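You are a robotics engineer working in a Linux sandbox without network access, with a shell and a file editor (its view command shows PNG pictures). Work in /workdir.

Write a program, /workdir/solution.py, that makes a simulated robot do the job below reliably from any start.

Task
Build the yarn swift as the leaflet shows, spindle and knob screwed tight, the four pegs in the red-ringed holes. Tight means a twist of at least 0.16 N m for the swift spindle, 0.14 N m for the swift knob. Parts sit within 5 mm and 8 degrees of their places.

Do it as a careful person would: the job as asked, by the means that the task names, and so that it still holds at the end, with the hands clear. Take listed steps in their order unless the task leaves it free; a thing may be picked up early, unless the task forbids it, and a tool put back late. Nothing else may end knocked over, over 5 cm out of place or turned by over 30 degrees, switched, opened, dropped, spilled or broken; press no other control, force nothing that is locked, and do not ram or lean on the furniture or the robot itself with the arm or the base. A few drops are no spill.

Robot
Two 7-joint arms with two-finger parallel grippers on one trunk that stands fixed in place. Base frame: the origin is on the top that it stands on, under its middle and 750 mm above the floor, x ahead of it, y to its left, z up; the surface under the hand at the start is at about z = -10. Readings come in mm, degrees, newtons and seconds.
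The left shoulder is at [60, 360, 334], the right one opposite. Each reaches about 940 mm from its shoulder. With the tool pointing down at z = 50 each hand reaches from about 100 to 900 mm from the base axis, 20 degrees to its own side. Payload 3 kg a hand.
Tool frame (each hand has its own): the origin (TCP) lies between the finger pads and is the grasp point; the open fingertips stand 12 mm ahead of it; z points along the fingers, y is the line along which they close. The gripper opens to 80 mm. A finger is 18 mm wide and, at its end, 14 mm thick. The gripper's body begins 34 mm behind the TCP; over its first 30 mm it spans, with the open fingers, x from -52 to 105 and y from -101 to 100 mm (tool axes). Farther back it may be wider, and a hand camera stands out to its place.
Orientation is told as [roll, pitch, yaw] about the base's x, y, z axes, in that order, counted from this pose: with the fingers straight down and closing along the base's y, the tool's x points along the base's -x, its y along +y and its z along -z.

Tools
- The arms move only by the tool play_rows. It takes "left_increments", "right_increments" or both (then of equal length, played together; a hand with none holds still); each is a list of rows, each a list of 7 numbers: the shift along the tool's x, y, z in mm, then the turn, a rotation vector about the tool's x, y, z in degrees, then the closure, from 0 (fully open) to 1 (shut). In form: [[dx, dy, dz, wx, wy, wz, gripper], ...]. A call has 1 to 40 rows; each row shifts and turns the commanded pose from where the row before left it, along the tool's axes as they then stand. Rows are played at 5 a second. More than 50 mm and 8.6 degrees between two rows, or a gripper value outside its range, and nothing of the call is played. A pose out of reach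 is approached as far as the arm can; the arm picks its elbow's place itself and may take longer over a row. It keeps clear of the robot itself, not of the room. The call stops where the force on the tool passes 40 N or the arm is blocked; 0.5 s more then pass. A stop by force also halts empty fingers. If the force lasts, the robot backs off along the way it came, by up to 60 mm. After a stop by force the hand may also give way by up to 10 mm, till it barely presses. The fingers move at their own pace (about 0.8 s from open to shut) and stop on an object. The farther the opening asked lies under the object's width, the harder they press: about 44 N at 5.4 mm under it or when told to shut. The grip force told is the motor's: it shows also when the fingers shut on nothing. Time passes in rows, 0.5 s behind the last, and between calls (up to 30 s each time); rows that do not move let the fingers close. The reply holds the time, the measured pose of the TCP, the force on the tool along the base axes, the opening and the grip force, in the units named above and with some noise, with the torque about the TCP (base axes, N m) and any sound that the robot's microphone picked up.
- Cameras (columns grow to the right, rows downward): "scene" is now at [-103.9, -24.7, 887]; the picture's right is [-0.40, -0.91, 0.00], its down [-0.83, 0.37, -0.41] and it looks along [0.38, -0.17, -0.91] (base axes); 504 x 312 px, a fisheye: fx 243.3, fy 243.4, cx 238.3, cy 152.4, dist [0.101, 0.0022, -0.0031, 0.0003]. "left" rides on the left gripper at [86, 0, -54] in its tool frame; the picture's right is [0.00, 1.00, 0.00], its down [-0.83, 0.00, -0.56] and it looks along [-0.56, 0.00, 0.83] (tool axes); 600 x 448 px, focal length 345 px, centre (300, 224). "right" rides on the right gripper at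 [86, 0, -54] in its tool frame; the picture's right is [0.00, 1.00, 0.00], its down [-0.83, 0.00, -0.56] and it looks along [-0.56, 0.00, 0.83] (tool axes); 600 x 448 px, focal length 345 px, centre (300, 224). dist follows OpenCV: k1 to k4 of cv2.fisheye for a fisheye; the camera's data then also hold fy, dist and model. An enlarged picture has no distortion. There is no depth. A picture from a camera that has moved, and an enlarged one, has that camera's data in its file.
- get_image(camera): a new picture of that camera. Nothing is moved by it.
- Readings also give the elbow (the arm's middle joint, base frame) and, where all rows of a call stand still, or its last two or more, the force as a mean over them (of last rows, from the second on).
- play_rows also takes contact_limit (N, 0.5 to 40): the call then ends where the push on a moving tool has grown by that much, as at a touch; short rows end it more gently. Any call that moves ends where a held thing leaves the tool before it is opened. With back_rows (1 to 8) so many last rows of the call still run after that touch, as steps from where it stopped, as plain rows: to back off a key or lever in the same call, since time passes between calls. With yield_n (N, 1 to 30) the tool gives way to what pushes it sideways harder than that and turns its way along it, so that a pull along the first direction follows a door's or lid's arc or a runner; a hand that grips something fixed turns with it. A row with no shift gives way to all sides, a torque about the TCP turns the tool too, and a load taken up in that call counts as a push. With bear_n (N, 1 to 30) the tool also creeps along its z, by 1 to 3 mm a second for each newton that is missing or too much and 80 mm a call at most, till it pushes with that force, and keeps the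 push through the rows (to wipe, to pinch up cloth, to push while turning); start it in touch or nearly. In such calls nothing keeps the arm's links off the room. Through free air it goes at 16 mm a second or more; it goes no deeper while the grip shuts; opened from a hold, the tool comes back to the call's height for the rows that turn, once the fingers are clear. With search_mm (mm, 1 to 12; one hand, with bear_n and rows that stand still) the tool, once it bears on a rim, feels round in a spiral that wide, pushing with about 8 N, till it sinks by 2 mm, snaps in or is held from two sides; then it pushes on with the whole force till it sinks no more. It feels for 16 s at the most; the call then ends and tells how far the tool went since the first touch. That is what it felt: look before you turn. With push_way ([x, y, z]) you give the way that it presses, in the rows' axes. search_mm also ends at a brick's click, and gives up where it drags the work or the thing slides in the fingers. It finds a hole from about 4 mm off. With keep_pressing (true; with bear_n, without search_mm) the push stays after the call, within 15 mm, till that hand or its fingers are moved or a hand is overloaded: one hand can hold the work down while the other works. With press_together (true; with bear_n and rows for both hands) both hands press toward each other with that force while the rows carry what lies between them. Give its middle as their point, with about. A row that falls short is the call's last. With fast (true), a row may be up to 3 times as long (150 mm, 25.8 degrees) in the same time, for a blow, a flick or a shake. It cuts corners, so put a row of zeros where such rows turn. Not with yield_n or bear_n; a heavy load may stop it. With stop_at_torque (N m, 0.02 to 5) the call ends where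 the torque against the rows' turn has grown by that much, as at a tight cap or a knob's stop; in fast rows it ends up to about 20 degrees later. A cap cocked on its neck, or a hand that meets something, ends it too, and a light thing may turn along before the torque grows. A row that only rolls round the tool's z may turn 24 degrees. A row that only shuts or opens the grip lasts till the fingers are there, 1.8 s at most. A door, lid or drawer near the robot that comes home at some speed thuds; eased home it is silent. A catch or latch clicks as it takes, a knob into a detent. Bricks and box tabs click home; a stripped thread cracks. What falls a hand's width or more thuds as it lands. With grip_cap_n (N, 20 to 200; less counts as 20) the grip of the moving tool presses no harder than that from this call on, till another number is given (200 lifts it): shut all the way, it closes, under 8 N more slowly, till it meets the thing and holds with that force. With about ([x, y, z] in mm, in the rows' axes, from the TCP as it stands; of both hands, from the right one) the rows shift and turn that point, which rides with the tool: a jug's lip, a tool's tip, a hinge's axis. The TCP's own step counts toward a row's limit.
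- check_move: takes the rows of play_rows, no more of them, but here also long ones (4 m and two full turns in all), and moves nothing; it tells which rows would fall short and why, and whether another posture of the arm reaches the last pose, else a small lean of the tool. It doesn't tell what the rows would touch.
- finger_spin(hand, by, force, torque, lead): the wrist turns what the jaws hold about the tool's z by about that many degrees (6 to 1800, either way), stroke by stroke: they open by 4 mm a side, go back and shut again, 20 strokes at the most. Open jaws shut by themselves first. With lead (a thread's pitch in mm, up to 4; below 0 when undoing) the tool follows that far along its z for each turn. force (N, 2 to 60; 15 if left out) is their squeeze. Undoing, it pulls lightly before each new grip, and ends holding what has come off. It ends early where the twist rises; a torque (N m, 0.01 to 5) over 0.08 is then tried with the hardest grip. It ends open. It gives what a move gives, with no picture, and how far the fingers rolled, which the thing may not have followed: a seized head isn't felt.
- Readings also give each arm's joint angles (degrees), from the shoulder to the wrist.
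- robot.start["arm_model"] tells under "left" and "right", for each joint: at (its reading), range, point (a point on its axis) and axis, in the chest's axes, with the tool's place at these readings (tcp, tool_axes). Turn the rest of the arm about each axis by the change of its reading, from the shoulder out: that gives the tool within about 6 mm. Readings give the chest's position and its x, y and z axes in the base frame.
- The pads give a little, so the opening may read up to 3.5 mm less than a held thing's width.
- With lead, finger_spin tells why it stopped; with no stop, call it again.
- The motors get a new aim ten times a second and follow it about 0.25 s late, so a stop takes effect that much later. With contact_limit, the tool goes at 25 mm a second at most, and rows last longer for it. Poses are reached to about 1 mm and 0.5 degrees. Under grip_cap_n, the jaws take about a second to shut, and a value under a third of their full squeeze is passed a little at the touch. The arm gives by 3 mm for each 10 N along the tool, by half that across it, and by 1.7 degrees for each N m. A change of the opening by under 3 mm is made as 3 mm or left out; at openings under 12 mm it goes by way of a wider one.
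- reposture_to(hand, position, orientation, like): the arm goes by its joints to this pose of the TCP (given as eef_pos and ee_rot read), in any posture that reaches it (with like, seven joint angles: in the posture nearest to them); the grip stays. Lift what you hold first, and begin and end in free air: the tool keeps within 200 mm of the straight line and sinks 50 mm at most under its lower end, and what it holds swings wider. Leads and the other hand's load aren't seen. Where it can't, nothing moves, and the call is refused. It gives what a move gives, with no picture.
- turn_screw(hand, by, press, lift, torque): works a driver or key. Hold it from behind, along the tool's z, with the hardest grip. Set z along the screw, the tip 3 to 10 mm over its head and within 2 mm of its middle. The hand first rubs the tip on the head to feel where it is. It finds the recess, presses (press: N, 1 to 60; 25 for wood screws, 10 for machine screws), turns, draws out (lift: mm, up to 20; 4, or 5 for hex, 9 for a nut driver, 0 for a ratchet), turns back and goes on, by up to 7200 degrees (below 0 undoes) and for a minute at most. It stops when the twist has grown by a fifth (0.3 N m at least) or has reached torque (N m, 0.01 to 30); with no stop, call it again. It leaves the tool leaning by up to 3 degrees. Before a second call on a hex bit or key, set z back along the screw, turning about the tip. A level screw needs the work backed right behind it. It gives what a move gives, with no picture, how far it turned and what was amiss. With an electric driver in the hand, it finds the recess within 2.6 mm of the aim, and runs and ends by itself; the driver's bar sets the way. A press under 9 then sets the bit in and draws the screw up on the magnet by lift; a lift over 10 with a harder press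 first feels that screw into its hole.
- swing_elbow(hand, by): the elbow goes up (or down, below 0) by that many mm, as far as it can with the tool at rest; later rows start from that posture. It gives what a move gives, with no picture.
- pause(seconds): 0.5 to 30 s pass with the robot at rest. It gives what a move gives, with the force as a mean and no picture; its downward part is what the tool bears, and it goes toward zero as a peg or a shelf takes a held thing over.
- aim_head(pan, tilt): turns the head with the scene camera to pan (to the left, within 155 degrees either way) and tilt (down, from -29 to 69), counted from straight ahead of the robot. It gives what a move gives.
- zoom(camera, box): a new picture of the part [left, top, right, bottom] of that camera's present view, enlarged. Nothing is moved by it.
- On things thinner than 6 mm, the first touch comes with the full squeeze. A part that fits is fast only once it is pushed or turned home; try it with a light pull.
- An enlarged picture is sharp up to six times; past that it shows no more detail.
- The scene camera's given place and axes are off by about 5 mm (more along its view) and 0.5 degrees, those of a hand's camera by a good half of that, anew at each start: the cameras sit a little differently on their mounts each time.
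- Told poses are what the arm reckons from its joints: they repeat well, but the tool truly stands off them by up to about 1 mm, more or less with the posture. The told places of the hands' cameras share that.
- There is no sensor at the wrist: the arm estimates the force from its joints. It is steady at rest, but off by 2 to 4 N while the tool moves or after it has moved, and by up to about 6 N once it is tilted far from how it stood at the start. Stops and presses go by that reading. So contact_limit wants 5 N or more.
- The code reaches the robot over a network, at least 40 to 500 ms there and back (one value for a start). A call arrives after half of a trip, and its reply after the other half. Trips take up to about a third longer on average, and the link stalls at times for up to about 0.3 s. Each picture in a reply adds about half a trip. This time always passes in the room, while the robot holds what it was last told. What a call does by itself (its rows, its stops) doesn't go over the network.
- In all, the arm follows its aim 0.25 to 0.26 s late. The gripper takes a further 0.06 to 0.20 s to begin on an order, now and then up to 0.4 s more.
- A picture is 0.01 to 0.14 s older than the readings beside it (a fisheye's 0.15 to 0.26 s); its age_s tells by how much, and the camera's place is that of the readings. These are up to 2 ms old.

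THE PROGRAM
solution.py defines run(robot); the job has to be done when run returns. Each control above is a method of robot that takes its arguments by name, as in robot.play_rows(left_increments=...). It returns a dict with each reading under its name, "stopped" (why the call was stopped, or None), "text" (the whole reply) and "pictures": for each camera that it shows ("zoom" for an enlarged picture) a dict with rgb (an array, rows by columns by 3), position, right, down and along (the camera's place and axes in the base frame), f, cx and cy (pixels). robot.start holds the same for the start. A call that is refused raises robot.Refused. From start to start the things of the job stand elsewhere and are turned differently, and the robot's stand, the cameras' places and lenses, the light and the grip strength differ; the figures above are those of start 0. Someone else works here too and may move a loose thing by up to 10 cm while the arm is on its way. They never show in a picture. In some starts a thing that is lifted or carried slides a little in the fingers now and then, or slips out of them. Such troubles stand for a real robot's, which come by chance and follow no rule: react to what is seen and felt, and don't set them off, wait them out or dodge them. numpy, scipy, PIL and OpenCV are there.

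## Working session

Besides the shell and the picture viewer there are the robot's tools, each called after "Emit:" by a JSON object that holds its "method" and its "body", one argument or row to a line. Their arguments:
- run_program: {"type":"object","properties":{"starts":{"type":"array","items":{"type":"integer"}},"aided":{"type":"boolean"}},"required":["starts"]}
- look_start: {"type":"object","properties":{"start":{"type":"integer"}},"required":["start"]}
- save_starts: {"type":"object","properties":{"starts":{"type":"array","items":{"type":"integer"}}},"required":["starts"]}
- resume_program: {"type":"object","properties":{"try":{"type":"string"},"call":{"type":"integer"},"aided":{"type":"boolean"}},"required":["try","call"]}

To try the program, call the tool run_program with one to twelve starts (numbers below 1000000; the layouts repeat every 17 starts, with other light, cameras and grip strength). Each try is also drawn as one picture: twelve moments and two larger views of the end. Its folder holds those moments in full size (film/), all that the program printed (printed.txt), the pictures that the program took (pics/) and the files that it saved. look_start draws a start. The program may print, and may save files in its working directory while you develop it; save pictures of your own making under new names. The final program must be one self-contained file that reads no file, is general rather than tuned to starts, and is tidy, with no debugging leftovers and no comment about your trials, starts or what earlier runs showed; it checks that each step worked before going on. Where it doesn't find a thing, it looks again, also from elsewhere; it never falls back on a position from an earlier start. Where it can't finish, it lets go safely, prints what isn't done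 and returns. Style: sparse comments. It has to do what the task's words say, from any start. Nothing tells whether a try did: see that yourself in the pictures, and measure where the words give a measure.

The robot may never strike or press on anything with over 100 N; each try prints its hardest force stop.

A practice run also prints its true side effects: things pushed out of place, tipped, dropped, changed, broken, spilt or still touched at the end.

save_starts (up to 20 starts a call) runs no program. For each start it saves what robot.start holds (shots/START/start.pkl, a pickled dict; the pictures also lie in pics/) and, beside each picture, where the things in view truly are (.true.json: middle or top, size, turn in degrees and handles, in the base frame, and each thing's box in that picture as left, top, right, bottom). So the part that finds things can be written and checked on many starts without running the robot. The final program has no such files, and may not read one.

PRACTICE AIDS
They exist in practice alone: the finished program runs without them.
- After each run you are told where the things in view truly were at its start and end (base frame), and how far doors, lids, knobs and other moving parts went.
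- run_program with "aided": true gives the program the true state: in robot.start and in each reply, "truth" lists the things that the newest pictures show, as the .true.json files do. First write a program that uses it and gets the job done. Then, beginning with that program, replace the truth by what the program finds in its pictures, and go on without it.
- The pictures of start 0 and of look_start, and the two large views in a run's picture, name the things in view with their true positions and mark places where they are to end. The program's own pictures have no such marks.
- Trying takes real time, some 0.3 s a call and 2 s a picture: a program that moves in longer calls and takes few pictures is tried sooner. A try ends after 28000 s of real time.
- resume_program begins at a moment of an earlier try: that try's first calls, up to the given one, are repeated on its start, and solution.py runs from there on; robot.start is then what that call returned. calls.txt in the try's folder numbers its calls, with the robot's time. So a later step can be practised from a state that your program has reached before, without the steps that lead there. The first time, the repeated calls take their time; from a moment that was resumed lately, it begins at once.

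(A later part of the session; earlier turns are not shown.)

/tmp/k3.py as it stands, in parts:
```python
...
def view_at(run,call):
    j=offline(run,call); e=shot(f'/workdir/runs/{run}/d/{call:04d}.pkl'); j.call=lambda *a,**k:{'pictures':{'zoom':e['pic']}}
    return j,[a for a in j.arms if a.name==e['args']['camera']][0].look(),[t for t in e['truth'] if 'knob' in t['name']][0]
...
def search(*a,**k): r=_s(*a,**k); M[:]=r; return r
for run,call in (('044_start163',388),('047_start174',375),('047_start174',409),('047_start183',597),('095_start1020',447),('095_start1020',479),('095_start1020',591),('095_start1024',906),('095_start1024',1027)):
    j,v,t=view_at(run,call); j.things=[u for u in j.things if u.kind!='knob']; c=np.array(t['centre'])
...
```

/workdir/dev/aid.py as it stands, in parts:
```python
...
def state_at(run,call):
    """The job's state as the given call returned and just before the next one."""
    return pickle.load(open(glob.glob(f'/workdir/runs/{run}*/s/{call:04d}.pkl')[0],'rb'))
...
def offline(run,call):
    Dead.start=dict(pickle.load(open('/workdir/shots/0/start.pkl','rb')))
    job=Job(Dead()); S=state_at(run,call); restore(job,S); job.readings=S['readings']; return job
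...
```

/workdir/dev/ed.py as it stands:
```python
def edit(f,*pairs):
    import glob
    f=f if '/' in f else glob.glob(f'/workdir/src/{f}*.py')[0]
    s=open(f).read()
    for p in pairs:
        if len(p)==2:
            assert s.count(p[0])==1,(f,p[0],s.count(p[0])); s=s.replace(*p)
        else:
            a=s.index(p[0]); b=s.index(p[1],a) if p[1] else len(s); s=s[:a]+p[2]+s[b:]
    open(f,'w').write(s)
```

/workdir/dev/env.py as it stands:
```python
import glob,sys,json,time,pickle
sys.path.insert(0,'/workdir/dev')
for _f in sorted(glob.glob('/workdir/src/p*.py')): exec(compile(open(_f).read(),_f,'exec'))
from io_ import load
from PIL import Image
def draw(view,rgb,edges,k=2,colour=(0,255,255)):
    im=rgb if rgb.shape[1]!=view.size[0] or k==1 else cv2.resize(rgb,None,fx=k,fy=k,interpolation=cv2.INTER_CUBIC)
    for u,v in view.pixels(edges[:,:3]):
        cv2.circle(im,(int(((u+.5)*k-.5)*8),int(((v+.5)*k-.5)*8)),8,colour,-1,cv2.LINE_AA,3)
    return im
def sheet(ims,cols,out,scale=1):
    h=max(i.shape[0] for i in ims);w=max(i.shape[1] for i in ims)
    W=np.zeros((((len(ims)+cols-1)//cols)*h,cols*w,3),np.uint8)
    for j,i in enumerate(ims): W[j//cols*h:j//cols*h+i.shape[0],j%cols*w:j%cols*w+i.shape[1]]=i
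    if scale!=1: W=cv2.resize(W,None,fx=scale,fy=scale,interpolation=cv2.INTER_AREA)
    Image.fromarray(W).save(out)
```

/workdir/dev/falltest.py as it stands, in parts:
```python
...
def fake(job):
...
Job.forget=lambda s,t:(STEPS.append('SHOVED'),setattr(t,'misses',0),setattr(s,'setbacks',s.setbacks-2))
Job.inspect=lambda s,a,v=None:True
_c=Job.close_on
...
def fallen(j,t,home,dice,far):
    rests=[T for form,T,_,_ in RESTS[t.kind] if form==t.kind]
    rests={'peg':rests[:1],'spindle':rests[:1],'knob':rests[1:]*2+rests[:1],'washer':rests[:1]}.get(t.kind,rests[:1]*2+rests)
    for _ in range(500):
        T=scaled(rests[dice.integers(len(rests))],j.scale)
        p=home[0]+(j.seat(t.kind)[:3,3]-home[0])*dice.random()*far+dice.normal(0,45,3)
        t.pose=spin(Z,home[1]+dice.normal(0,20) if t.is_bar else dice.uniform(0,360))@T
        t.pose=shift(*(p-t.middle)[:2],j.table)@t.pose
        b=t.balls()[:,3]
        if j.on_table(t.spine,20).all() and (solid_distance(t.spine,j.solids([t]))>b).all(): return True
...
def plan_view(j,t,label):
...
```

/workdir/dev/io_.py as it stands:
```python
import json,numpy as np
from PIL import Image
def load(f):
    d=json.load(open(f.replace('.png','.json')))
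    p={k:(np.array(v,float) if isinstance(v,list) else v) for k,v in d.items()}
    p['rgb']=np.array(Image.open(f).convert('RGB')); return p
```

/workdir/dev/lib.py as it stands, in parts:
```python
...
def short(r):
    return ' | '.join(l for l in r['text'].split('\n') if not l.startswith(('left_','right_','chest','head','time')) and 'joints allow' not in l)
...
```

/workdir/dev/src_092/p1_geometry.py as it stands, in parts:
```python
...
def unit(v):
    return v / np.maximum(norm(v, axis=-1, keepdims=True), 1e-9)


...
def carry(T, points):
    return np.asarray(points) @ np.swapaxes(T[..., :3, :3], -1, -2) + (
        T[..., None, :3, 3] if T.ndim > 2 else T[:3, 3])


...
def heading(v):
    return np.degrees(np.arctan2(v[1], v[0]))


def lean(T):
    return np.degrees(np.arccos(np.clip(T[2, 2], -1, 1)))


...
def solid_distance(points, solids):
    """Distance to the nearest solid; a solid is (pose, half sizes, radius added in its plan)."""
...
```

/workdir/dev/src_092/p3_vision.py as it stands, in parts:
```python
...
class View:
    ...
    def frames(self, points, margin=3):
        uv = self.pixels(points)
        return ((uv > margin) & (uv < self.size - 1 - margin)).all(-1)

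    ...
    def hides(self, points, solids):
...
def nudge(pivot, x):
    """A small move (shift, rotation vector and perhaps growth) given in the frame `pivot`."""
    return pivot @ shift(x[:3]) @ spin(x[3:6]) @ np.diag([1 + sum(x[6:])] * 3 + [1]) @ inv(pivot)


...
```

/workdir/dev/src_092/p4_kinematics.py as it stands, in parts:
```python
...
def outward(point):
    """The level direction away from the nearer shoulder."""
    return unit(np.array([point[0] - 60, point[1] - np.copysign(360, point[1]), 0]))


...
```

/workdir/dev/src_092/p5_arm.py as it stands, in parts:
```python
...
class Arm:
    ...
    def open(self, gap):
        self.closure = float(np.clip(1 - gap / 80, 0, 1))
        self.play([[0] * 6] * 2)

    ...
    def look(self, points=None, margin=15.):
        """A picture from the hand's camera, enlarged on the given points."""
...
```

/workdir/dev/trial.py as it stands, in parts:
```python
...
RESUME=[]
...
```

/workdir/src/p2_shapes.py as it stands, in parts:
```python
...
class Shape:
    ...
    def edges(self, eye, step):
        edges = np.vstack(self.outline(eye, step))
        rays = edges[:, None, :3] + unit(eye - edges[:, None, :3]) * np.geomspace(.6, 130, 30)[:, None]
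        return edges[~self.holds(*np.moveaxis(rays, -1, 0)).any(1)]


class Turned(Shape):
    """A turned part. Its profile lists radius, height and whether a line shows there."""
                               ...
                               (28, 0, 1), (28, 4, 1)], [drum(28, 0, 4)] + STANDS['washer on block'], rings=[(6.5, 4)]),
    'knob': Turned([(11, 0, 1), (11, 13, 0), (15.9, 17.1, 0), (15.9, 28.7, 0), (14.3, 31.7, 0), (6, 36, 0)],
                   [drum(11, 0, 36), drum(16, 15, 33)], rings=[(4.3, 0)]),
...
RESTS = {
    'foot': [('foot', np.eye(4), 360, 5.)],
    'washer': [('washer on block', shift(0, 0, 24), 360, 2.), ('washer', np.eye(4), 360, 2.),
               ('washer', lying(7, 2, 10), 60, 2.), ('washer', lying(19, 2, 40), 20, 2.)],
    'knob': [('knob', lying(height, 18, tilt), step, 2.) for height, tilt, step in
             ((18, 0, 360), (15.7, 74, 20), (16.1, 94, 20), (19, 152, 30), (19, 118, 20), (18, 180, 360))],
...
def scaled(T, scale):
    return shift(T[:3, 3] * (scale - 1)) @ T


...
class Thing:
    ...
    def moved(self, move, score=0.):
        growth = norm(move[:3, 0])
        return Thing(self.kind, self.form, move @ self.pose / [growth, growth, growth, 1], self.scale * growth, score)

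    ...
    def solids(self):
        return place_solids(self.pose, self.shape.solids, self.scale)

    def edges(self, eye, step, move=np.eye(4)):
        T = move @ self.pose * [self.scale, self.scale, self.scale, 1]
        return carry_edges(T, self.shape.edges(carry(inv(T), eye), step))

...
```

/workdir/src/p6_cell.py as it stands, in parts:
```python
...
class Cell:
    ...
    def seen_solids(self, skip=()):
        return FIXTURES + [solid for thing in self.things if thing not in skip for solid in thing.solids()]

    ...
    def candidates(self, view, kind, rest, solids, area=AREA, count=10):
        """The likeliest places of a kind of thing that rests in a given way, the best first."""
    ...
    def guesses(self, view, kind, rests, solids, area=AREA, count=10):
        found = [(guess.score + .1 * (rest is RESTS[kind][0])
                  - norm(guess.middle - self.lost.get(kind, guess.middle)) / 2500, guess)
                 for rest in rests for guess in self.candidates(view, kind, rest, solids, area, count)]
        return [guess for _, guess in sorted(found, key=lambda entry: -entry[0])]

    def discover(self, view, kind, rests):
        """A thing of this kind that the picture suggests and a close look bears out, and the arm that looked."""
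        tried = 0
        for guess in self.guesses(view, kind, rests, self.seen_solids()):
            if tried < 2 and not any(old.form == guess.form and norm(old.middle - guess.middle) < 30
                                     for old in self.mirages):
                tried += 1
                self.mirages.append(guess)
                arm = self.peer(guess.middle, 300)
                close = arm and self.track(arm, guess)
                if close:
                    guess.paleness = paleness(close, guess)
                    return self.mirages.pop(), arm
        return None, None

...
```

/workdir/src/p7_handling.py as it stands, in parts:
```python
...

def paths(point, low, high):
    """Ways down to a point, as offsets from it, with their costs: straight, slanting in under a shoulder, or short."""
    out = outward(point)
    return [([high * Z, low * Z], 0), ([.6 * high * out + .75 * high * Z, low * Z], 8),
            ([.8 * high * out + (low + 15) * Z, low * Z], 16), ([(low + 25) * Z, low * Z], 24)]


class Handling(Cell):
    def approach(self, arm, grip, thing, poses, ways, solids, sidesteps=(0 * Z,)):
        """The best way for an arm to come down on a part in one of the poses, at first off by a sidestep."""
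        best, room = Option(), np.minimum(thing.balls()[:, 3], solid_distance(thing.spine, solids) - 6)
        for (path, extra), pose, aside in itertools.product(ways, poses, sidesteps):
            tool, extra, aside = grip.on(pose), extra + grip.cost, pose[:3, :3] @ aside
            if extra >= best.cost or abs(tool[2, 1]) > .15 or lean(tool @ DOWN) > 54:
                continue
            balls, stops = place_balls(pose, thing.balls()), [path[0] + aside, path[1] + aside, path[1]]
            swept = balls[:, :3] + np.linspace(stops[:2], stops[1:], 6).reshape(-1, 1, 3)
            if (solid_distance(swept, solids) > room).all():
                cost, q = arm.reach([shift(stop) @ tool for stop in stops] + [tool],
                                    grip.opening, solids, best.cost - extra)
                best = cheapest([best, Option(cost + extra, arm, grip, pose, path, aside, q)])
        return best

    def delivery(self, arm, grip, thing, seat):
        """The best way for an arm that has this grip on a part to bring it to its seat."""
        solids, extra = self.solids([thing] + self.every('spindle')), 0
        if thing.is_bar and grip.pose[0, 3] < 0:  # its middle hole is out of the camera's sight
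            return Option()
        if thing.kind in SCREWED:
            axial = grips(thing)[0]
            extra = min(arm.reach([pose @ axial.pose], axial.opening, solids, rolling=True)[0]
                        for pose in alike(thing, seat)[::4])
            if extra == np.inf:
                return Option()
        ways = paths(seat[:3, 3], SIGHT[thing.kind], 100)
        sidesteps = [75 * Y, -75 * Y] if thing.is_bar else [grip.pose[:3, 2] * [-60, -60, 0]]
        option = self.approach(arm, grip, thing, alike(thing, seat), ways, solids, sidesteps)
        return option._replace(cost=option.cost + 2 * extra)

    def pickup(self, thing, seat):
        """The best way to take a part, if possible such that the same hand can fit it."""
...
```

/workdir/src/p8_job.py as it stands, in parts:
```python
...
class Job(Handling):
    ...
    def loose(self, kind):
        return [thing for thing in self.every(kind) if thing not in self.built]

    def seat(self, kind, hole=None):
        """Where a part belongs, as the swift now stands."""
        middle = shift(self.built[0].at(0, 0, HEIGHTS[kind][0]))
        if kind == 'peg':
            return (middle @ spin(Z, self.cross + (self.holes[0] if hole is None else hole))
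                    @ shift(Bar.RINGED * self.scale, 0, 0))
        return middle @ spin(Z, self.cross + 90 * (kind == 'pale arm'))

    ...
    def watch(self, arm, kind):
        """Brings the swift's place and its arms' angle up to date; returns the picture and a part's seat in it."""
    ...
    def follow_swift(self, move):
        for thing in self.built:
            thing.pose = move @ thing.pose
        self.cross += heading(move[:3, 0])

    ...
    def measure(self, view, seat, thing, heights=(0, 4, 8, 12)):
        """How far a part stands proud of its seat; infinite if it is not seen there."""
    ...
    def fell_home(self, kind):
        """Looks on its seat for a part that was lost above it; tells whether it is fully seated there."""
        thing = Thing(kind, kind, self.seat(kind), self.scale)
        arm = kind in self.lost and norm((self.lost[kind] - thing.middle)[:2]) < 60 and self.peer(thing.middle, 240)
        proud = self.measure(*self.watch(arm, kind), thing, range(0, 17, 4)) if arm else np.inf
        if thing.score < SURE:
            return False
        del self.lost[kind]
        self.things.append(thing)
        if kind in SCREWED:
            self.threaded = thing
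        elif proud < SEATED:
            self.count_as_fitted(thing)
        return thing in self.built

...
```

View /tmp/s.png

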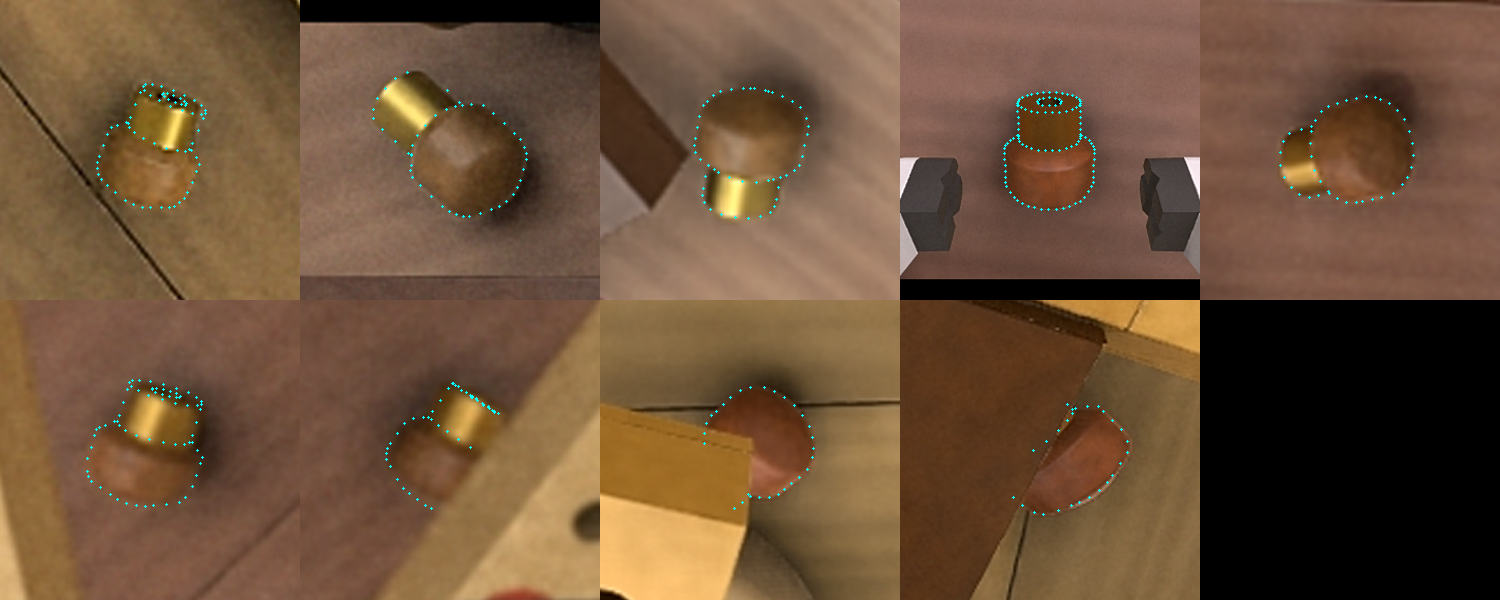

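```bash
cd /workdir && cat > /tmp/k4.py <<'EOF'
exec(open('/tmp/k3.py').read().split('for run,call')[0])
for run,call in (('044_start163',388),('047_start174',375),('047_start174',409),('047_start183',597),('095_start1020',447),('095_start1020',479),('095_start1020',591),('095_start1024',906),('095_start1024',1027)):
    j,v,t=view_at(run,call); j.things=[u for u in j.things if u.kind!='knob']; c=np.array(t['centre'])
    rest=min(RESTS['knob'],key=lambda r:abs(lean(r[1])-t['tilt'])); out=[]
    for slack in (2.,1.3):
        t0=time.time(); G=j.candidates(v,'knob',rest[:3]+(slack,),j.seen_solids(),count=80); t0=time.time()-t0
        th=Thing('knob','knob',scaled(rest[1],j.scale),j.scale)
        vis=np.array([(v.frames(e)&~v.hides(e,v.blockers+j.seen_solids())).mean() for e in (th.moved(m).edges(v.eye,6)[:,:3] for m in M)])
        out.append('%.1fs %s %s'%(t0,[(i,int((vis[:i]>.8).sum()),round(heading(m[:3,0])),'%.1f'%vis[i]) for i,m in enumerate(M) if norm(m[:2,3]-c[:2])<9],[(i,'%.2f'%g.score) for i,g in enumerate(G) if norm(g.middle-c)<9]))
    print(run,call,*out,sep=' | ')
EOF
python -B /tmp/k4.py
```

```text
044_start163 | 388 | 4.5s [(15, 2, -140, '1.0')] [] | 7.0s [(41, 11, 40, '1.0')] []
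047_start174 | 375 | 4.0s [(11, 6, 40, '1.0')] [(0, '0.61')] | 5.1s [(20, 11, 40, '1.0'), (76, 30, -20, '1.0')] [(0, '0.61')]
047_start174 | 409 | 3.7s [(5, 1, 60, '1.0')] [] | 5.1s [(4, 0, 40, '1.0'), (15, 4, 60, '1.0')] [(0, '0.56')]
047_start183 | 597 | 3.9s [(0, 0, 180, '1.0')] [] | 4.5s [(0, 0, 0, '1.0'), (11, 5, 80, '1.0'), (14, 7, -100, '1.0'), (15, 8, 120, '1.0'), (19, 11, -120, '1.0')] [(0, '0.65')]
095_start1020 | 447 | 3.9s [(23, 13, -80, '1.0')] [(0, '0.53')] | 5.6s [(15, 9, -80, '1.0')] [(0, '0.53')]
095_start1020 | 479 | 3.4s [(10, 3, 80, '1.0'), (40, 12, 40, '1.0')] [] | 4.8s [(27, 5, 80, '1.0'), (55, 16, 60, '1.0')] []
095_start1020 | 591 | 3.4s [(23, 8, 140, '0.7')] [] | 4.7s [(47, 24, 140, '0.8')] []
095_start1024 | 906 | 3.6s [(26, 10, -40, '0.7')] [(0, '0.52')] | 4.6s [(21, 12, -40, '0.7')] [(0, '0.51')]
095_start1024 | 1027 | 3.3s [(45, 11, -140, '0.7')] [] | 4.0s [] []
```

```bash
cd /workdir && python - <<'EOF'
exec(open('/workdir/dev/ed.py').read())
edit('p2',("Turned([(11, 0, 1), (11, 13, 0),","Turned([(11, 0, 1), (11, 13, 1),"))
edit('p6',("for guess in self.guesses(view, kind, rests, self.seen_solids()):","for guess in self.guesses(view, kind, rests, self.seen_solids(), count=30 if kind in self.lost else 10):"))
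EOF
cat > dev/after.py <<'EOF'
"""python dev/after.py RUN call : the first saved state from that call on in which no hand has a load or a trail"""
exec(open('/workdir/dev/env.py').read()); exec(open('/workdir/dev/aid.py').read())
for run,c in zip(sys.argv[1::2],map(int,sys.argv[2::2])):
    while any(a['load'] is not None or a['trail'] for a in state_at(run,c-1)['arms']): c+=1
    print(run,c,state_at(run,c)['plain']['lost'])
EOF
python -B dev/after.py 095_start1020 442 095_start1022 332 095_start1023 414 095_start1024 435
```

```text
095_start1020 444 {'knob': array([ 447.06157604, -294.52209476,  180.03489888])}
095_start1022 334 {'washer': array([359.66849643,  22.03088225, 237.06205327])}
095_start1023 416 {'knob': array([355.94651458, 127.21804183, 270.36161389])}
095_start1024 437 {'knob': array([382.72296831,  29.86111455, 239.63527154])}
```

```bash
cd /workdir && cat > dev/resume.py <<'EOF'
exec(open('/workdir/dev/trial.py').read())
_run2=run
def run(robot):
    name,call,more=min(CASES,key=lambda c:abs(state_at(*c[:2])['readings']['time']-robot.start['time']))
    RESUME[:]=[name,call]; STOP['built']=len(state_at(name,call)['built'])+more-1
    _run2(robot)
EOF
cat > solution.py <<'EOF'
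CASES=[('095_start1020',444,1),('095_start1022',334,2),('095_start1023',416,1),('095_start1024',437,1)]
exec(open('/workdir/dev/resume.py').read())
EOF
```

```text
(no output)
```

Emit:
{"method": "resume_program", "body": {
  "try": "095_start1020",
  "call": 444,
  "aided": true
}}

```text
start 1020: the program ran to its end; ended at 977 s after 141 calls; force stops 0; side effects: none; picture: runs/096_start1020/film.png
truly, at the start (base frame, mm): limestone swift foot middle [281.0, -1.0, 27.0], turned 4.0 degrees; brass washer middle [466.0, -21.0, 18.0], turned -75.0 degrees; dark swift arm middle [333.0, 203.0, 2.0], turned 3.0 degrees; pale swift arm middle [383.0, 384.0, 2.0], turned 3.0 degrees; skein peg middle [278.0, -253.0, 57.0], turned -102.0 degrees; skein peg middle [267.0, -305.0, 57.0], turned -102.0 degrees; skein peg middle [255.0, -357.0, 57.0], turned -102.0 degrees; skein peg middle [244.0, -408.0, 57.0], turned -102.0 degrees; swift spindle middle [38.0, -211.0, 9.0], turned 63.0 degrees; swift knob middle [448.0, -295.0, 9.0], turned 8.0 degrees; washer block middle [466.0, -21.0, 7.0], turned -75.0 degrees; leaflet middle [663.0, -336.0, 127.0], turned -100.0 degrees; peg block middle [261.0, -331.0, 1.0], turned -102.0 degrees
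truly, at the end (base frame, mm): limestone swift foot middle [281.0, -1.0, 27.0], turned 3.0 degrees; brass washer middle [281.0, -1.0, 142.0], turned -14.0 degrees; dark swift arm middle [280.0, 0.0, 156.0], turned -109.0 degrees; pale swift arm middle [280.0, 0.0, 156.0], turned -18.0 degrees; skein peg middle [278.0, -253.0, 57.0], turned -102.0 degrees; skein peg middle [267.0, -305.0, 57.0], turned -102.0 degrees; skein peg middle [255.0, -357.0, 57.0], turned -102.0 degrees; skein peg middle [244.0, -408.0, 57.0], turned -102.0 degrees; swift spindle middle [281.0, -1.0, 116.0], turned 153.0 degrees; swift knob middle [281.0, -1.0, 189.0], turned -34.0 degrees; washer block middle [467.0, -23.0, 7.0], turned -76.0 degrees
Trying again: the knob cannot be reached.
The knob is tight: it withstands 0.21 N m.
```

Emit:
{"method": "resume_program", "body": {
  "try": "095_start1022",
  "call": 334,
  "aided": true
}}

```text
start 1022: the program ran to its end; ended at 652 s after 89 calls; force stops 0; side effects: none; picture: runs/097_start1022/film.png
truly, at the start (base frame, mm): limestone swift foot middle [361.0, 22.0, 30.0], turned 120.0 degrees; brass washer middle [178.0, -97.0, 21.0], turned -131.0 degrees; dark swift arm middle [410.0, 174.0, 6.0], turned -40.0 degrees; pale swift arm middle [429.0, 383.0, 6.0], turned 169.0 degrees; skein peg middle [69.0, -130.0, 58.0], turned -136.0 degrees; skein peg middle [34.0, -165.0, 58.0], turned -136.0 degrees; skein peg middle [-2.0, -200.0, 58.0], turned -136.0 degrees; skein peg middle [-37.0, -234.0, 58.0], turned -136.0 degrees; swift spindle middle [165.0, 43.0, 13.0], turned -135.0 degrees; swift knob middle [129.0, -208.0, 13.0], turned -165.0 degrees; leaflet middle [289.0, -413.0,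 136.0], turned -124.0 degrees
truly, at the end (base frame, mm): limestone swift foot middle [361.0, 21.0, 30.0], turned 120.0 degrees; brass washer middle [361.0, 22.0, 138.0], turned -161.0 degrees; dark swift arm middle [410.0, 174.0, 6.0], turned -40.0 degrees; pale swift arm middle [429.0, 383.0, 6.0], turned 169.0 degrees; skein peg middle [69.0, -130.0, 58.0], turned -136.0 degrees; skein peg middle [34.0, -165.0, 58.0], turned -136.0 degrees; skein peg middle [-2.0, -200.0, 58.0], turned -136.0 degrees; skein peg middle [-37.0, -234.0, 58.0], turned -136.0 degrees; swift spindle middle [361.0, 21.0, 114.0], turned 171.0 degrees; swift knob middle [129.0, -208.0, 13.0], turned -165.0 degrees
Trying again: the swift is not where it was.
Trying again: the swift is not where it was.
Trying again: the swift is not where it was.
Trying again: the swift is not where it was.
Trying again: the swift is not where it was.
Trying again: the swift is not where it was.
Trying again: the swift is not where it was.
Trying again: the swift is not where it was.
Trying again: the swift is not where it was.
Trying again: the swift is not where it was.
Trying again: the swift is not where it was.
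Trying again: the swift is not where it was.
Trying again: the swift is not where it was.
Trying again: the swift is not where it was.
Trying again: the swift is not where it was.
Trying again: the swift is not where it was.
Trying again: the swift is not where it was.
Trying again: the swift is not where it was.
Trying again: the swift is not where it was.
Stopped: the swift is not where it was. Not fitted: washer, dark arm, pale arm, knob, peg, peg, peg, peg.
```

Emit:
{"method": "resume_program", "body": {
  "try": "095_start1023",
  "call": 416,
  "aided": true
}}

```text
start 1023: the program ran to its end; ended at 813 s after 103 calls; force stops 0; side effects: none; picture: runs/098_start1023/film.png
truly, at the start (base frame, mm): limestone swift foot middle [357.0, 127.0, 28.0], turned 87.0 degrees; brass washer middle [272.0, -65.0, 20.0], turned -77.0 degrees; dark swift arm middle [319.0, 285.0, 6.0], turned -174.0 degrees; pale swift arm middle [368.0, 454.0, 6.0], turned 175.0 degrees; skein peg middle [90.0, -72.0, 54.0], turned -57.0 degrees; skein peg middle [116.0, -111.0, 54.0], turned -57.0 degrees; skein peg middle [141.0, -150.0, 54.0], turned -57.0 degrees; skein peg middle [167.0, -189.0, 54.0], turned -57.0 degrees; swift spindle middle [382.0, -141.0, 12.0], turned -79.0 degrees; swift knob middle [281.0, -147.0, 12.0], turned 67.0 degrees; leaflet middle [671.0, -177.0, 122.0], turned -104.0 degrees
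truly, at the end (base frame, mm): limestone swift foot middle [356.0, 127.0, 28.0], turned 86.0 degrees; brass washer middle [356.0, 128.0, 129.0], turned -56.0 degrees; dark swift arm middle [357.0, 127.0, 141.0], turned 153.0 degrees; pale swift arm middle [357.0, 126.0, 141.0], turned 63.0 degrees; skein peg middle [90.0, -72.0, 54.0], turned -57.0 degrees; skein peg middle [116.0, -111.0, 54.0], turned -57.0 degrees; skein peg middle [141.0, -150.0, 54.0], turned -57.0 degrees; skein peg middle [167.0, -189.0, 54.0], turned -57.0 degrees; swift spindle middle [356.0, 127.0, 106.0], turned -162.0 degrees; swift knob middle [356.0, 127.0, 170.0], turned -113.0 degrees; washer block middle [272.0, -65.0, 10.0], turned -77.0 degrees; peg block middle [129.0, -131.0, 5.0], turned -57.0 degrees
The knob is tight: it withstands 0.37 N m.
```

Emit:
{"method": "resume_program", "body": {
  "try": "095_start1024",
  "call": 437,
  "aided": true
}}

```text
start 1024: the program ran to its end; ended at 1035 s after 112 calls; force stops 0; side effects: none; picture: runs/099_start1024/film.png
truly, at the start (base frame, mm): limestone swift foot middle [198.0, 162.0, 32.0], turned 159.0 degrees; brass washer middle [432.0, 9.0, 23.0], turned -58.0 degrees; dark swift arm middle [354.0, 406.0, 7.0], turned 173.0 degrees; pale swift arm middle [479.0, 548.0, 7.0], turned -177.0 degrees; skein peg middle [264.0, -20.0, 63.0], turned -85.0 degrees; skein peg middle [268.0, -74.0, 63.0], turned -85.0 degrees; skein peg middle [273.0, -128.0, 63.0], turned -85.0 degrees; skein peg middle [278.0, -182.0, 63.0], turned -85.0 degrees; swift spindle middle [405.0, -155.0, 14.0], turned -107.0 degrees; swift knob middle [188.0, -2.0, 14.0], turned -47.0 degrees; leaflet middle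 [688.0, -143.0, 126.0], turned -78.0 degrees; washer block middle [432.0, 9.0, 12.0], turned -58.0 degrees; peg block middle [271.0, -101.0, 6.0], turned -85.0 degrees
truly, at the end (base frame, mm): limestone swift foot middle [198.0, 161.0, 32.0], turned 159.0 degrees; brass washer middle [198.0, 162.0, 150.0], turned -103.0 degrees; dark swift arm middle [198.0, 161.0, 164.0], turned 75.0 degrees; pale swift arm middle [198.0, 161.0, 164.0], turned 164.0 degrees; skein peg middle [264.0, -20.0, 63.0], turned -85.0 degrees; skein peg middle [268.0, -74.0, 63.0], turned -85.0 degrees; skein peg middle [273.0, -128.0, 63.0], turned -85.0 degrees; skein peg middle [278.0, -182.0, 63.0], turned -85.0 degrees; swift spindle middle [198.0, 161.0, 123.0], turned -145.0 degrees; swift knob middle [308.0, 98.0, 11.0], turned -139.0 degrees
Trying again: the knob cannot be reached.
Trying again: the knob cannot be reached.
Trying again: the knob cannot be reached.
Trying again: the knob cannot be reached.
Trying again: the knob cannot be reached.
Trying again: the knob cannot be taken.
Trying again: the knob cannot be reached.
Trying again: the knob cannot be reached.
Trying again: the knob cannot be reached.
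Trying again: the knob cannot be reached.
Trying again: the knob cannot be reached.
Trying again: the knob cannot be taken.
Trying again: the knob cannot be reached.
Trying again: the knob cannot be reached.
Trying again: the knob cannot be reached.
Trying again: the knob cannot be reached.
Trying again: the knob cannot be reached.
Trying again: the knob cannot be taken.
Trying again: the knob cannot be reached.
Stopped: the knob cannot be reached. Not fitted: knob, peg, peg, peg, peg.
```

```bash
cd /workdir && cp dev/solution_092.py solution.py && for d in $(ls -d runs/* | tail -4); do echo == $d; grep -v "  close" $d/log.txt | cut -c1-110 | awk '{$1=$1};1' | head -45 | tr '\n' ';'; echo; done
```

```text
== runs/096_start1020
455 track r knob True 0.64>0.75 [ 403.2 -159. 7.2] [ 0. -0.5 -0.1];463 turn_cross True 45>72;463 SETBACK the knob cannot be reached;463 take knob left cost 62 tilt 27 grip 4 skew 0 [ 0. 0. 170.] [ 58. 40. 0. 80. -5. 86. -10.];471 track l knob True 0.75>0.72 [ 403.6 -158.6 7.3] [0.4 0.4 0.1];473 track l knob True 0.72>0.69 [ 404.2 -158.5 7.2] [ 0.6 0.1 -0.1];480 gap 32.5 of 33.9 23.0 [-0.4 1. 0. ];483 inspect knob 0.73 [-1.1 0.1 0.8 0.1 -0.6 -0.1];483 insert knob left cost 35 [ 0. 0. 100.] [ 58. 18. -3. 100. 6. 108. -174.];486 inspect2 knob 0.73 [ 0.1 0.3 -0.4 0.2 0.1 -0.2];487 watch knob 0.60 [ 0.5 -0.3] -0.2 dz 0.0;489 inspect2 knob 0.73 [ 0.3 0. 0.2 0. 0.1 -0. ];490 watch knob 0.66 [-0.1 -0.1] 0.0 dz -0.2;496 short 1.7;509 measure knob 0.73 7.4 true ('7.1', 0);518 measure knob 0.79 6.2 true ('6.1', 0);527 measure knob 0.75 5.3 true ('5.1', 0);536 measure knob 0.74 4.0 true ('4.1', 0);545 measure knob 0.79 3.2 true ('3.1', 0);553 measure knob 0.76 1.9 true ('2.1', 0);562 measure knob 0.76 1.0 true ('1.1', 0);582 twist 0.21 2;582 ADDED knob t=973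;
== runs/097_start1022
343 SETBACK the swift is not where it was;347 SETBACK the swift is not where it was;351 SETBACK the swift is not where it was;355 SETBACK the swift is not where it was;359 SETBACK the swift is not where it was;363 SETBACK the swift is not where it was;367 SETBACK the swift is not where it was;371 SETBACK the swift is not where it was;375 SETBACK the swift is not where it was;379 SETBACK the swift is not where it was;383 SETBACK the swift is not where it was;387 SETBACK the swift is not where it was;391 SETBACK the swift is not where it was;395 SETBACK the swift is not where it was;399 SETBACK the swift is not where it was;403 SETBACK the swift is not where it was;407 SETBACK the swift is not where it was;411 SETBACK the swift is not where it was;415 SETBACK the swift is not where it was;419 SETBACK the swift is not where it was;
== runs/098_start1023
424 watch knob 0.41 [-0. -0.1] -0.1 dz -0.0;424 measure knob 0.83 9.1 true ('8.3', 0);432 measure knob 0.85 7.8 true ('8.3', 0);441 measure knob 0.82 7.1 true ('7.3', 0);450 measure knob 0.83 6.2 true ('6.3', 0);459 measure knob 0.84 5.4 true ('5.3', 0);468 measure knob 0.84 4.5 true ('4.3', 0);477 measure knob 0.82 3.4 true ('3.3', 0);486 measure knob 0.84 2.5 true ('2.3', 0);495 measure knob 0.82 1.8 true ('1.3', 0);504 measure knob 0.80 1.0 true ('0.3', 0);510 stopped play_rows row 10 (left): torque grew by amount;516 twist 0.37 1;516 ADDED knob t=809;
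== runs/099_start1024
452 track r knob False 0.43>0.43 [164.5 -49.4 12.3] [0. 0. 0.];458 track r knob False 0.49>0.49 [ 299.6 -484.5 15.4] [0. 0. 0.];475 track l knob True 0.68>0.77 [307.9 97.9 11.7] [-0.8 -0.7 -0.1];475 turn_cross False 75>75;475 SETBACK the knob cannot be reached;475 turn_cross False 75>75;475 SETBACK the knob cannot be reached;478 track l peg in block True 0.71>0.71 [263.7 -20. 71.6] [ 0.2 0.2 -0. ];478 turn_cross False 75>75;478 SETBACK the knob cannot be reached;478 turn_cross False 75>75;478 shove knob [307.9 97.9 11.7];478 shoved [307.9 97.9 11.7];478 SETBACK the knob cannot be reached;478 turn_cross False 75>75;478 shove knob [307.9 97.9 11.7];478 shoved [307.9 97.9 11.7];478 SETBACK the knob cannot be reached;478 SETBACK the knob cannot be taken;491 track r knob False 0.44>0.44 [293. 254.6 11.8] [0. 0. 0.];495 track r knob False 0.44>0.44 [-14.6 222.6 15.4] [0. 0. 0.];515 track r knob False 0.58>0.58 [306.2 377.1 11.8] [0. 0. 0.];522 track r knob True 0.42>0.77 [308.3 97.8 11.9] [22.9 72.6 -3.5];522 turn_cross False 75>75;522 SETBACK the knob cannot be reached;522 turn_cross False 75>75;522 SETBACK the knob cannot be reached;525 track r peg in block True 0.71>0.68 [263.7 -19.9 71.5] [-0. 0.1 -0.2];525 turn_cross False 75>75;525 SETBACK the knob cannot be reached;525 turn_cross False 75>75;525 shove knob [308.3 97.8 11.9];525 shoved [308.3 97.8 11.9];525 SETBACK the knob cannot be reached;525 turn_cross False 75>75;525 shove knob [308.3 97.8 11.9];525 shoved [308.3 97.8 11.9];525 SETBACK the knob cannot be reached;525 SETBACK the knob cannot be taken;533 track r knob True 0.37>0.79 [309. 98.1 11.7] [-128.8 81.6 -2.7];533 turn_cross False 75>75;533 SETBACK the knob cannot be reached;533 turn_cross False 75>75;533 SETBACK the knob cannot be reached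;536 track r peg in block True 0.68>0.67 [263.8 -20. 71.3] [ 0.1 -0.1 -0.2];
```

```bash
cd /workdir && python - <<'EOF'
exec(open('/workdir/dev/ed.py').read())
edit('p8',("proud = self.measure(*self.watch(arm, kind), thing, range(0, 17, 4)) if arm else np.inf","proud = self.measure(arm.look(thing.spine, 40), thing.pose, thing, range(0, 17, 4)) if arm else np.inf"))
EOF
cat > /tmp/u.py <<'EOF'
__name__='x'; exec(open('/workdir/dev/falltest.py').read())
j=offline('099_start1024',478); fake(j); t=j.loose('knob')[0]
print(t.middle,heading(t.pose[:3,2]),lean(t.pose),j.cross,j.setbacks)
cross=[p for p in j.built if p.is_bar]; solids=j.solids(j.built)
for angle in range(-90,91,10):
    turns=np.array([nudge(j.hub,[0,0,0,0,0,part]) for part in np.linspace(0,angle,31)])
    room=min(solid_distance(carry(turns,p.spine),solids).min() for p in cross)
    j.follow_swift(turns[-1]); o=j.pickup(t,j.seat('knob')); j.follow_swift(inv(turns[-1]))
    print(angle,'room %.0f'%room,'cost %.0f'%o.cost,o.arm and o.arm.name)
sheet([plan_view(j,t,'')],1,'/tmp/s.png',2.5)
EOF
python -B /tmp/u.py
```

```text
Traceback (most recent call last):
  File "/tmp/u.py", line 2, in <module>
    j=offline('099_start1024',478); fake(j); t=j.loose('knob')[0]
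                                               ~~~~~~~~~~~~~~~^^^
IndexError: list index out of range
```

View /tmp/s.png

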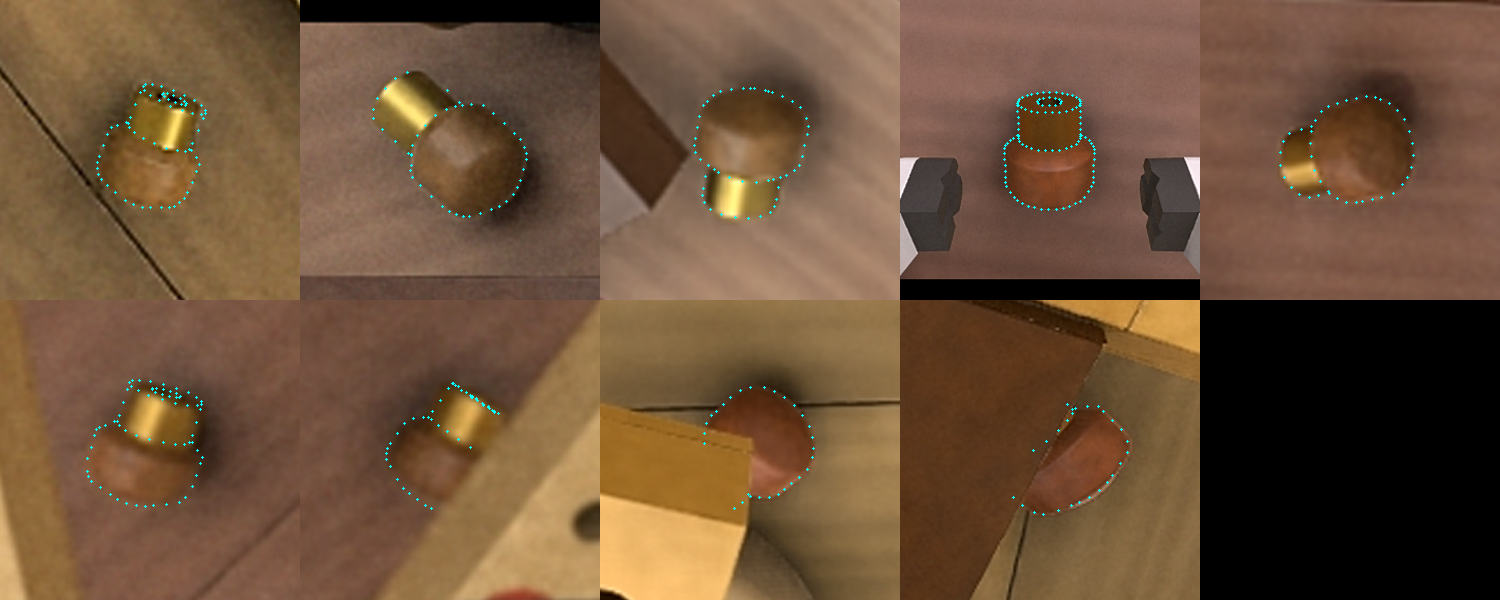

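```bash
cd /workdir && sed -i "s/478/477/" /tmp/u.py && python -B /tmp/u.py
```

```text
[308.  98.  12.] -40.68435917871777 74.3938848692865 74.88244888185902 3
-90 room -14 cost inf None
-80 room -14 cost inf None
-70 room -14 cost inf None
-60 room -14 cost 100 right
-50 room -14 cost 235 left
-40 room -14 cost inf None
-30 room -1 cost inf None
-20 room 27 cost inf None
-10 room 46 cost inf None
0 room 74 cost inf None
10 room 74 cost inf None
20 room 57 cost inf None
30 room 26 cost 100 right
40 room -2 cost 235 left
50 room -14 cost inf None
60 room -14 cost inf None
70 room -14 cost inf None
80 room -14 cost inf None
90 room -14 cost inf None
```

View /tmp/s.png

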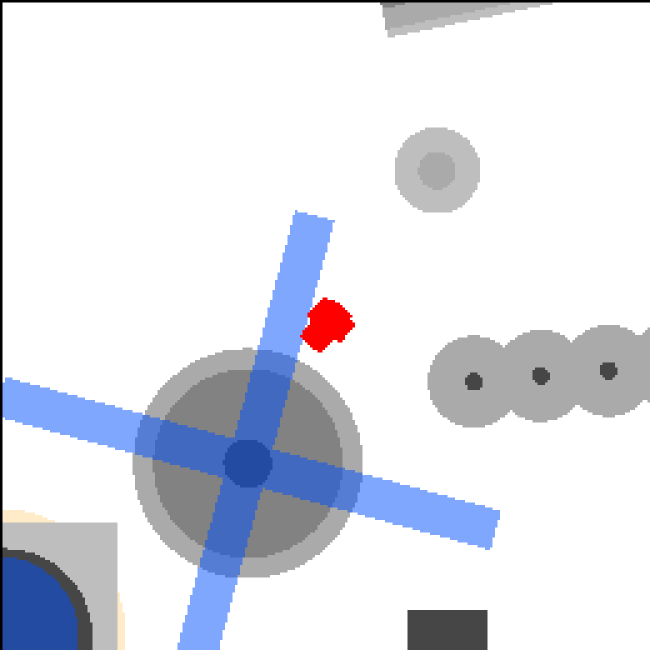

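```bash
cd /workdir && grep -n "paths(" src/*.py && python - <<'EOF'
exec(open('/workdir/dev/ed.py').read())
edit('p7',('''def paths(point, low, high):''','''class Handling(Cell):
''',''),
('''class Handling(Cell):
''','''class Handling(Cell):
    def paths(self, point, low, high):
        """Ways down to a point, as offsets with their costs: straight, slanting under a shoulder or the cross, short."""
        ways, radial = [(high * Z, 0), ((low + 25) * Z, 24)], (point - self.built[0].spot) * [1, 1, 0]
        covered = any(thing.is_bar for thing in self.built) and point[2] < self.table + 100 and norm(radial) < 300
        for out, cost in [(outward(point), 8)] + [(unit(radial), 12)] * int(covered):
            ways += [(high * (.6 * out + .75 * Z), cost), (.8 * high * out + (low + 15) * Z, cost + 8)]
        return [([start, low * Z], cost) for start, cost in sorted(ways, key=lambda way: way[1])]

'''))
s=open('/workdir/src/p7_handling.py').read().replace('ways = paths(','ways = self.paths('); open('/workdir/src/p7_handling.py','w').write(s)
edit('/workdir/dev/falltest.py',("'knob':rests[1:]*2+rests[:1]","'knob':rests[1:3]*3+rests[3:4]+rests[:1]"),("Job.inspect=lambda","Job.review=lambda s,t:None\nJob.inspect=lambda"))
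EOF
sed -n 58,75p src/p7_handling.py; time bash dev/fall.sh "[4]" "range(4)"; grep -h FAIL /tmp/g[01].txt | cut -c1-150
```

```text
src/p7_handling.py:67:def paths(point, low, high):
src/p7_handling.py:101:        ways = paths(seat[:3, 3], SIGHT[thing.kind], 100)
src/p7_handling.py:113:                ways = paths(thing.spot, max(top - (thing.pose @ grip.pose)[2, 3], 6) + 21, 170)
src/p7_handling.py:181:        ways = paths(behind, thing.heights.max() - self.table + 25, 170)
src/p7_handling.py:305:            ways = paths(pose[:3, 3], 40, 170)[:None if form in STANDS else 1]
    return room.min(1).max() > 12


def facing(thing, pose, model):
    """The turn about its own z that leaves a part's pose as good as it is and makes it face as the model does."""
    angle = heading((inv(pose) @ model)[:3, 0])
    return spin(Z, 180 * round(angle / 180) if thing.is_bar else angle)


class Handling(Cell):
    def paths(self, point, low, high):
        """Ways down to a point, as offsets with their costs: straight, slanting under a shoulder or the cross, short."""
        ways, radial = [(high * Z, 0), ((low + 25) * Z, 24)], (point - self.built[0].spot) * [1, 1, 0]
        covered = any(thing.is_bar for thing in self.built) and point[2] < self.table + 100 and norm(radial) < 300
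        for out, cost in [(outward(point), 8)] + [(unit(radial), 12)] * int(covered):
            ways += [(high * (.6 * out + .75 * Z), cost), (.8 * high * out + (low + 15) * Z, cost + 8)]
        return [([start, low * Z], cost) for start, cost in sorted(ways, key=lambda way: way[1])]

4 far 14/34;4 near 4/34;FAIL 2 4 0 knob [  93. -241.] not_be_reached 17s
FAIL 4 4 1 knob [150.  -3.] not_be_reached 11s
FAIL 4 4 2 knob [168. -25.] not_be_reached 14s
FAIL 4 4 3 knob [137.  34.] not_be_reached 8s
FAIL 8 4 1 knob [  68. -241.] not_be_reached 22s
FAIL 10 4 1 knob [259.  91.] not_be_reached 12s
FAIL 10 4 3 knob [241. 108.] not_be_reached 14s
FAIL 14 4 0 knob [102. -47.] not_be_reached 32s
FAIL 14 4 1 knob [283. -88.] not_be_reached 24s
FAIL 1 4 1 knob [322. 215.] not_be_reached 23s
FAIL 3 4 1 knob [262.  67.] not_be_reached 24s
FAIL 5 4 3 knob [276. 289.] not_be_reached 21s
FAIL 9 4 3 knob [376. 104.] not_be_reached 13s
FAIL 11 4 0 knob [ 124. -109.] not_be_reached 8s
FAIL 11 4 1 knob [140.  38.] not_be_reached 8s
FAIL 11 4 3 knob [101. -41.] not_be_reached 14s
FAIL 15 4 1 knob [227. 342.] not_be_reached 32s
FAIL 15 4 3 knob [234. 244.] not_be_reached 23s
real	8m30.826s
user	14m18.275s
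sys	0m2.719s
```

```bash
cd /workdir && cat /tmp/g[01].txt > /tmp/knob_a.txt; grep -h FAIL /tmp/knob_a.txt | python -B dev/falltest.py show; python -B /tmp/u.py 2>&1 | sed -n 9,14p; grep -h FAIL /tmp/knob_a.txt | python -B dev/falltest.py show
```

```text
-20 room 27 cost inf None
-10 room 46 cost inf None
0 room 74 cost inf None
10 room 74 cost inf None
20 room 57 cost inf None
30 room 26 cost 100 right
```

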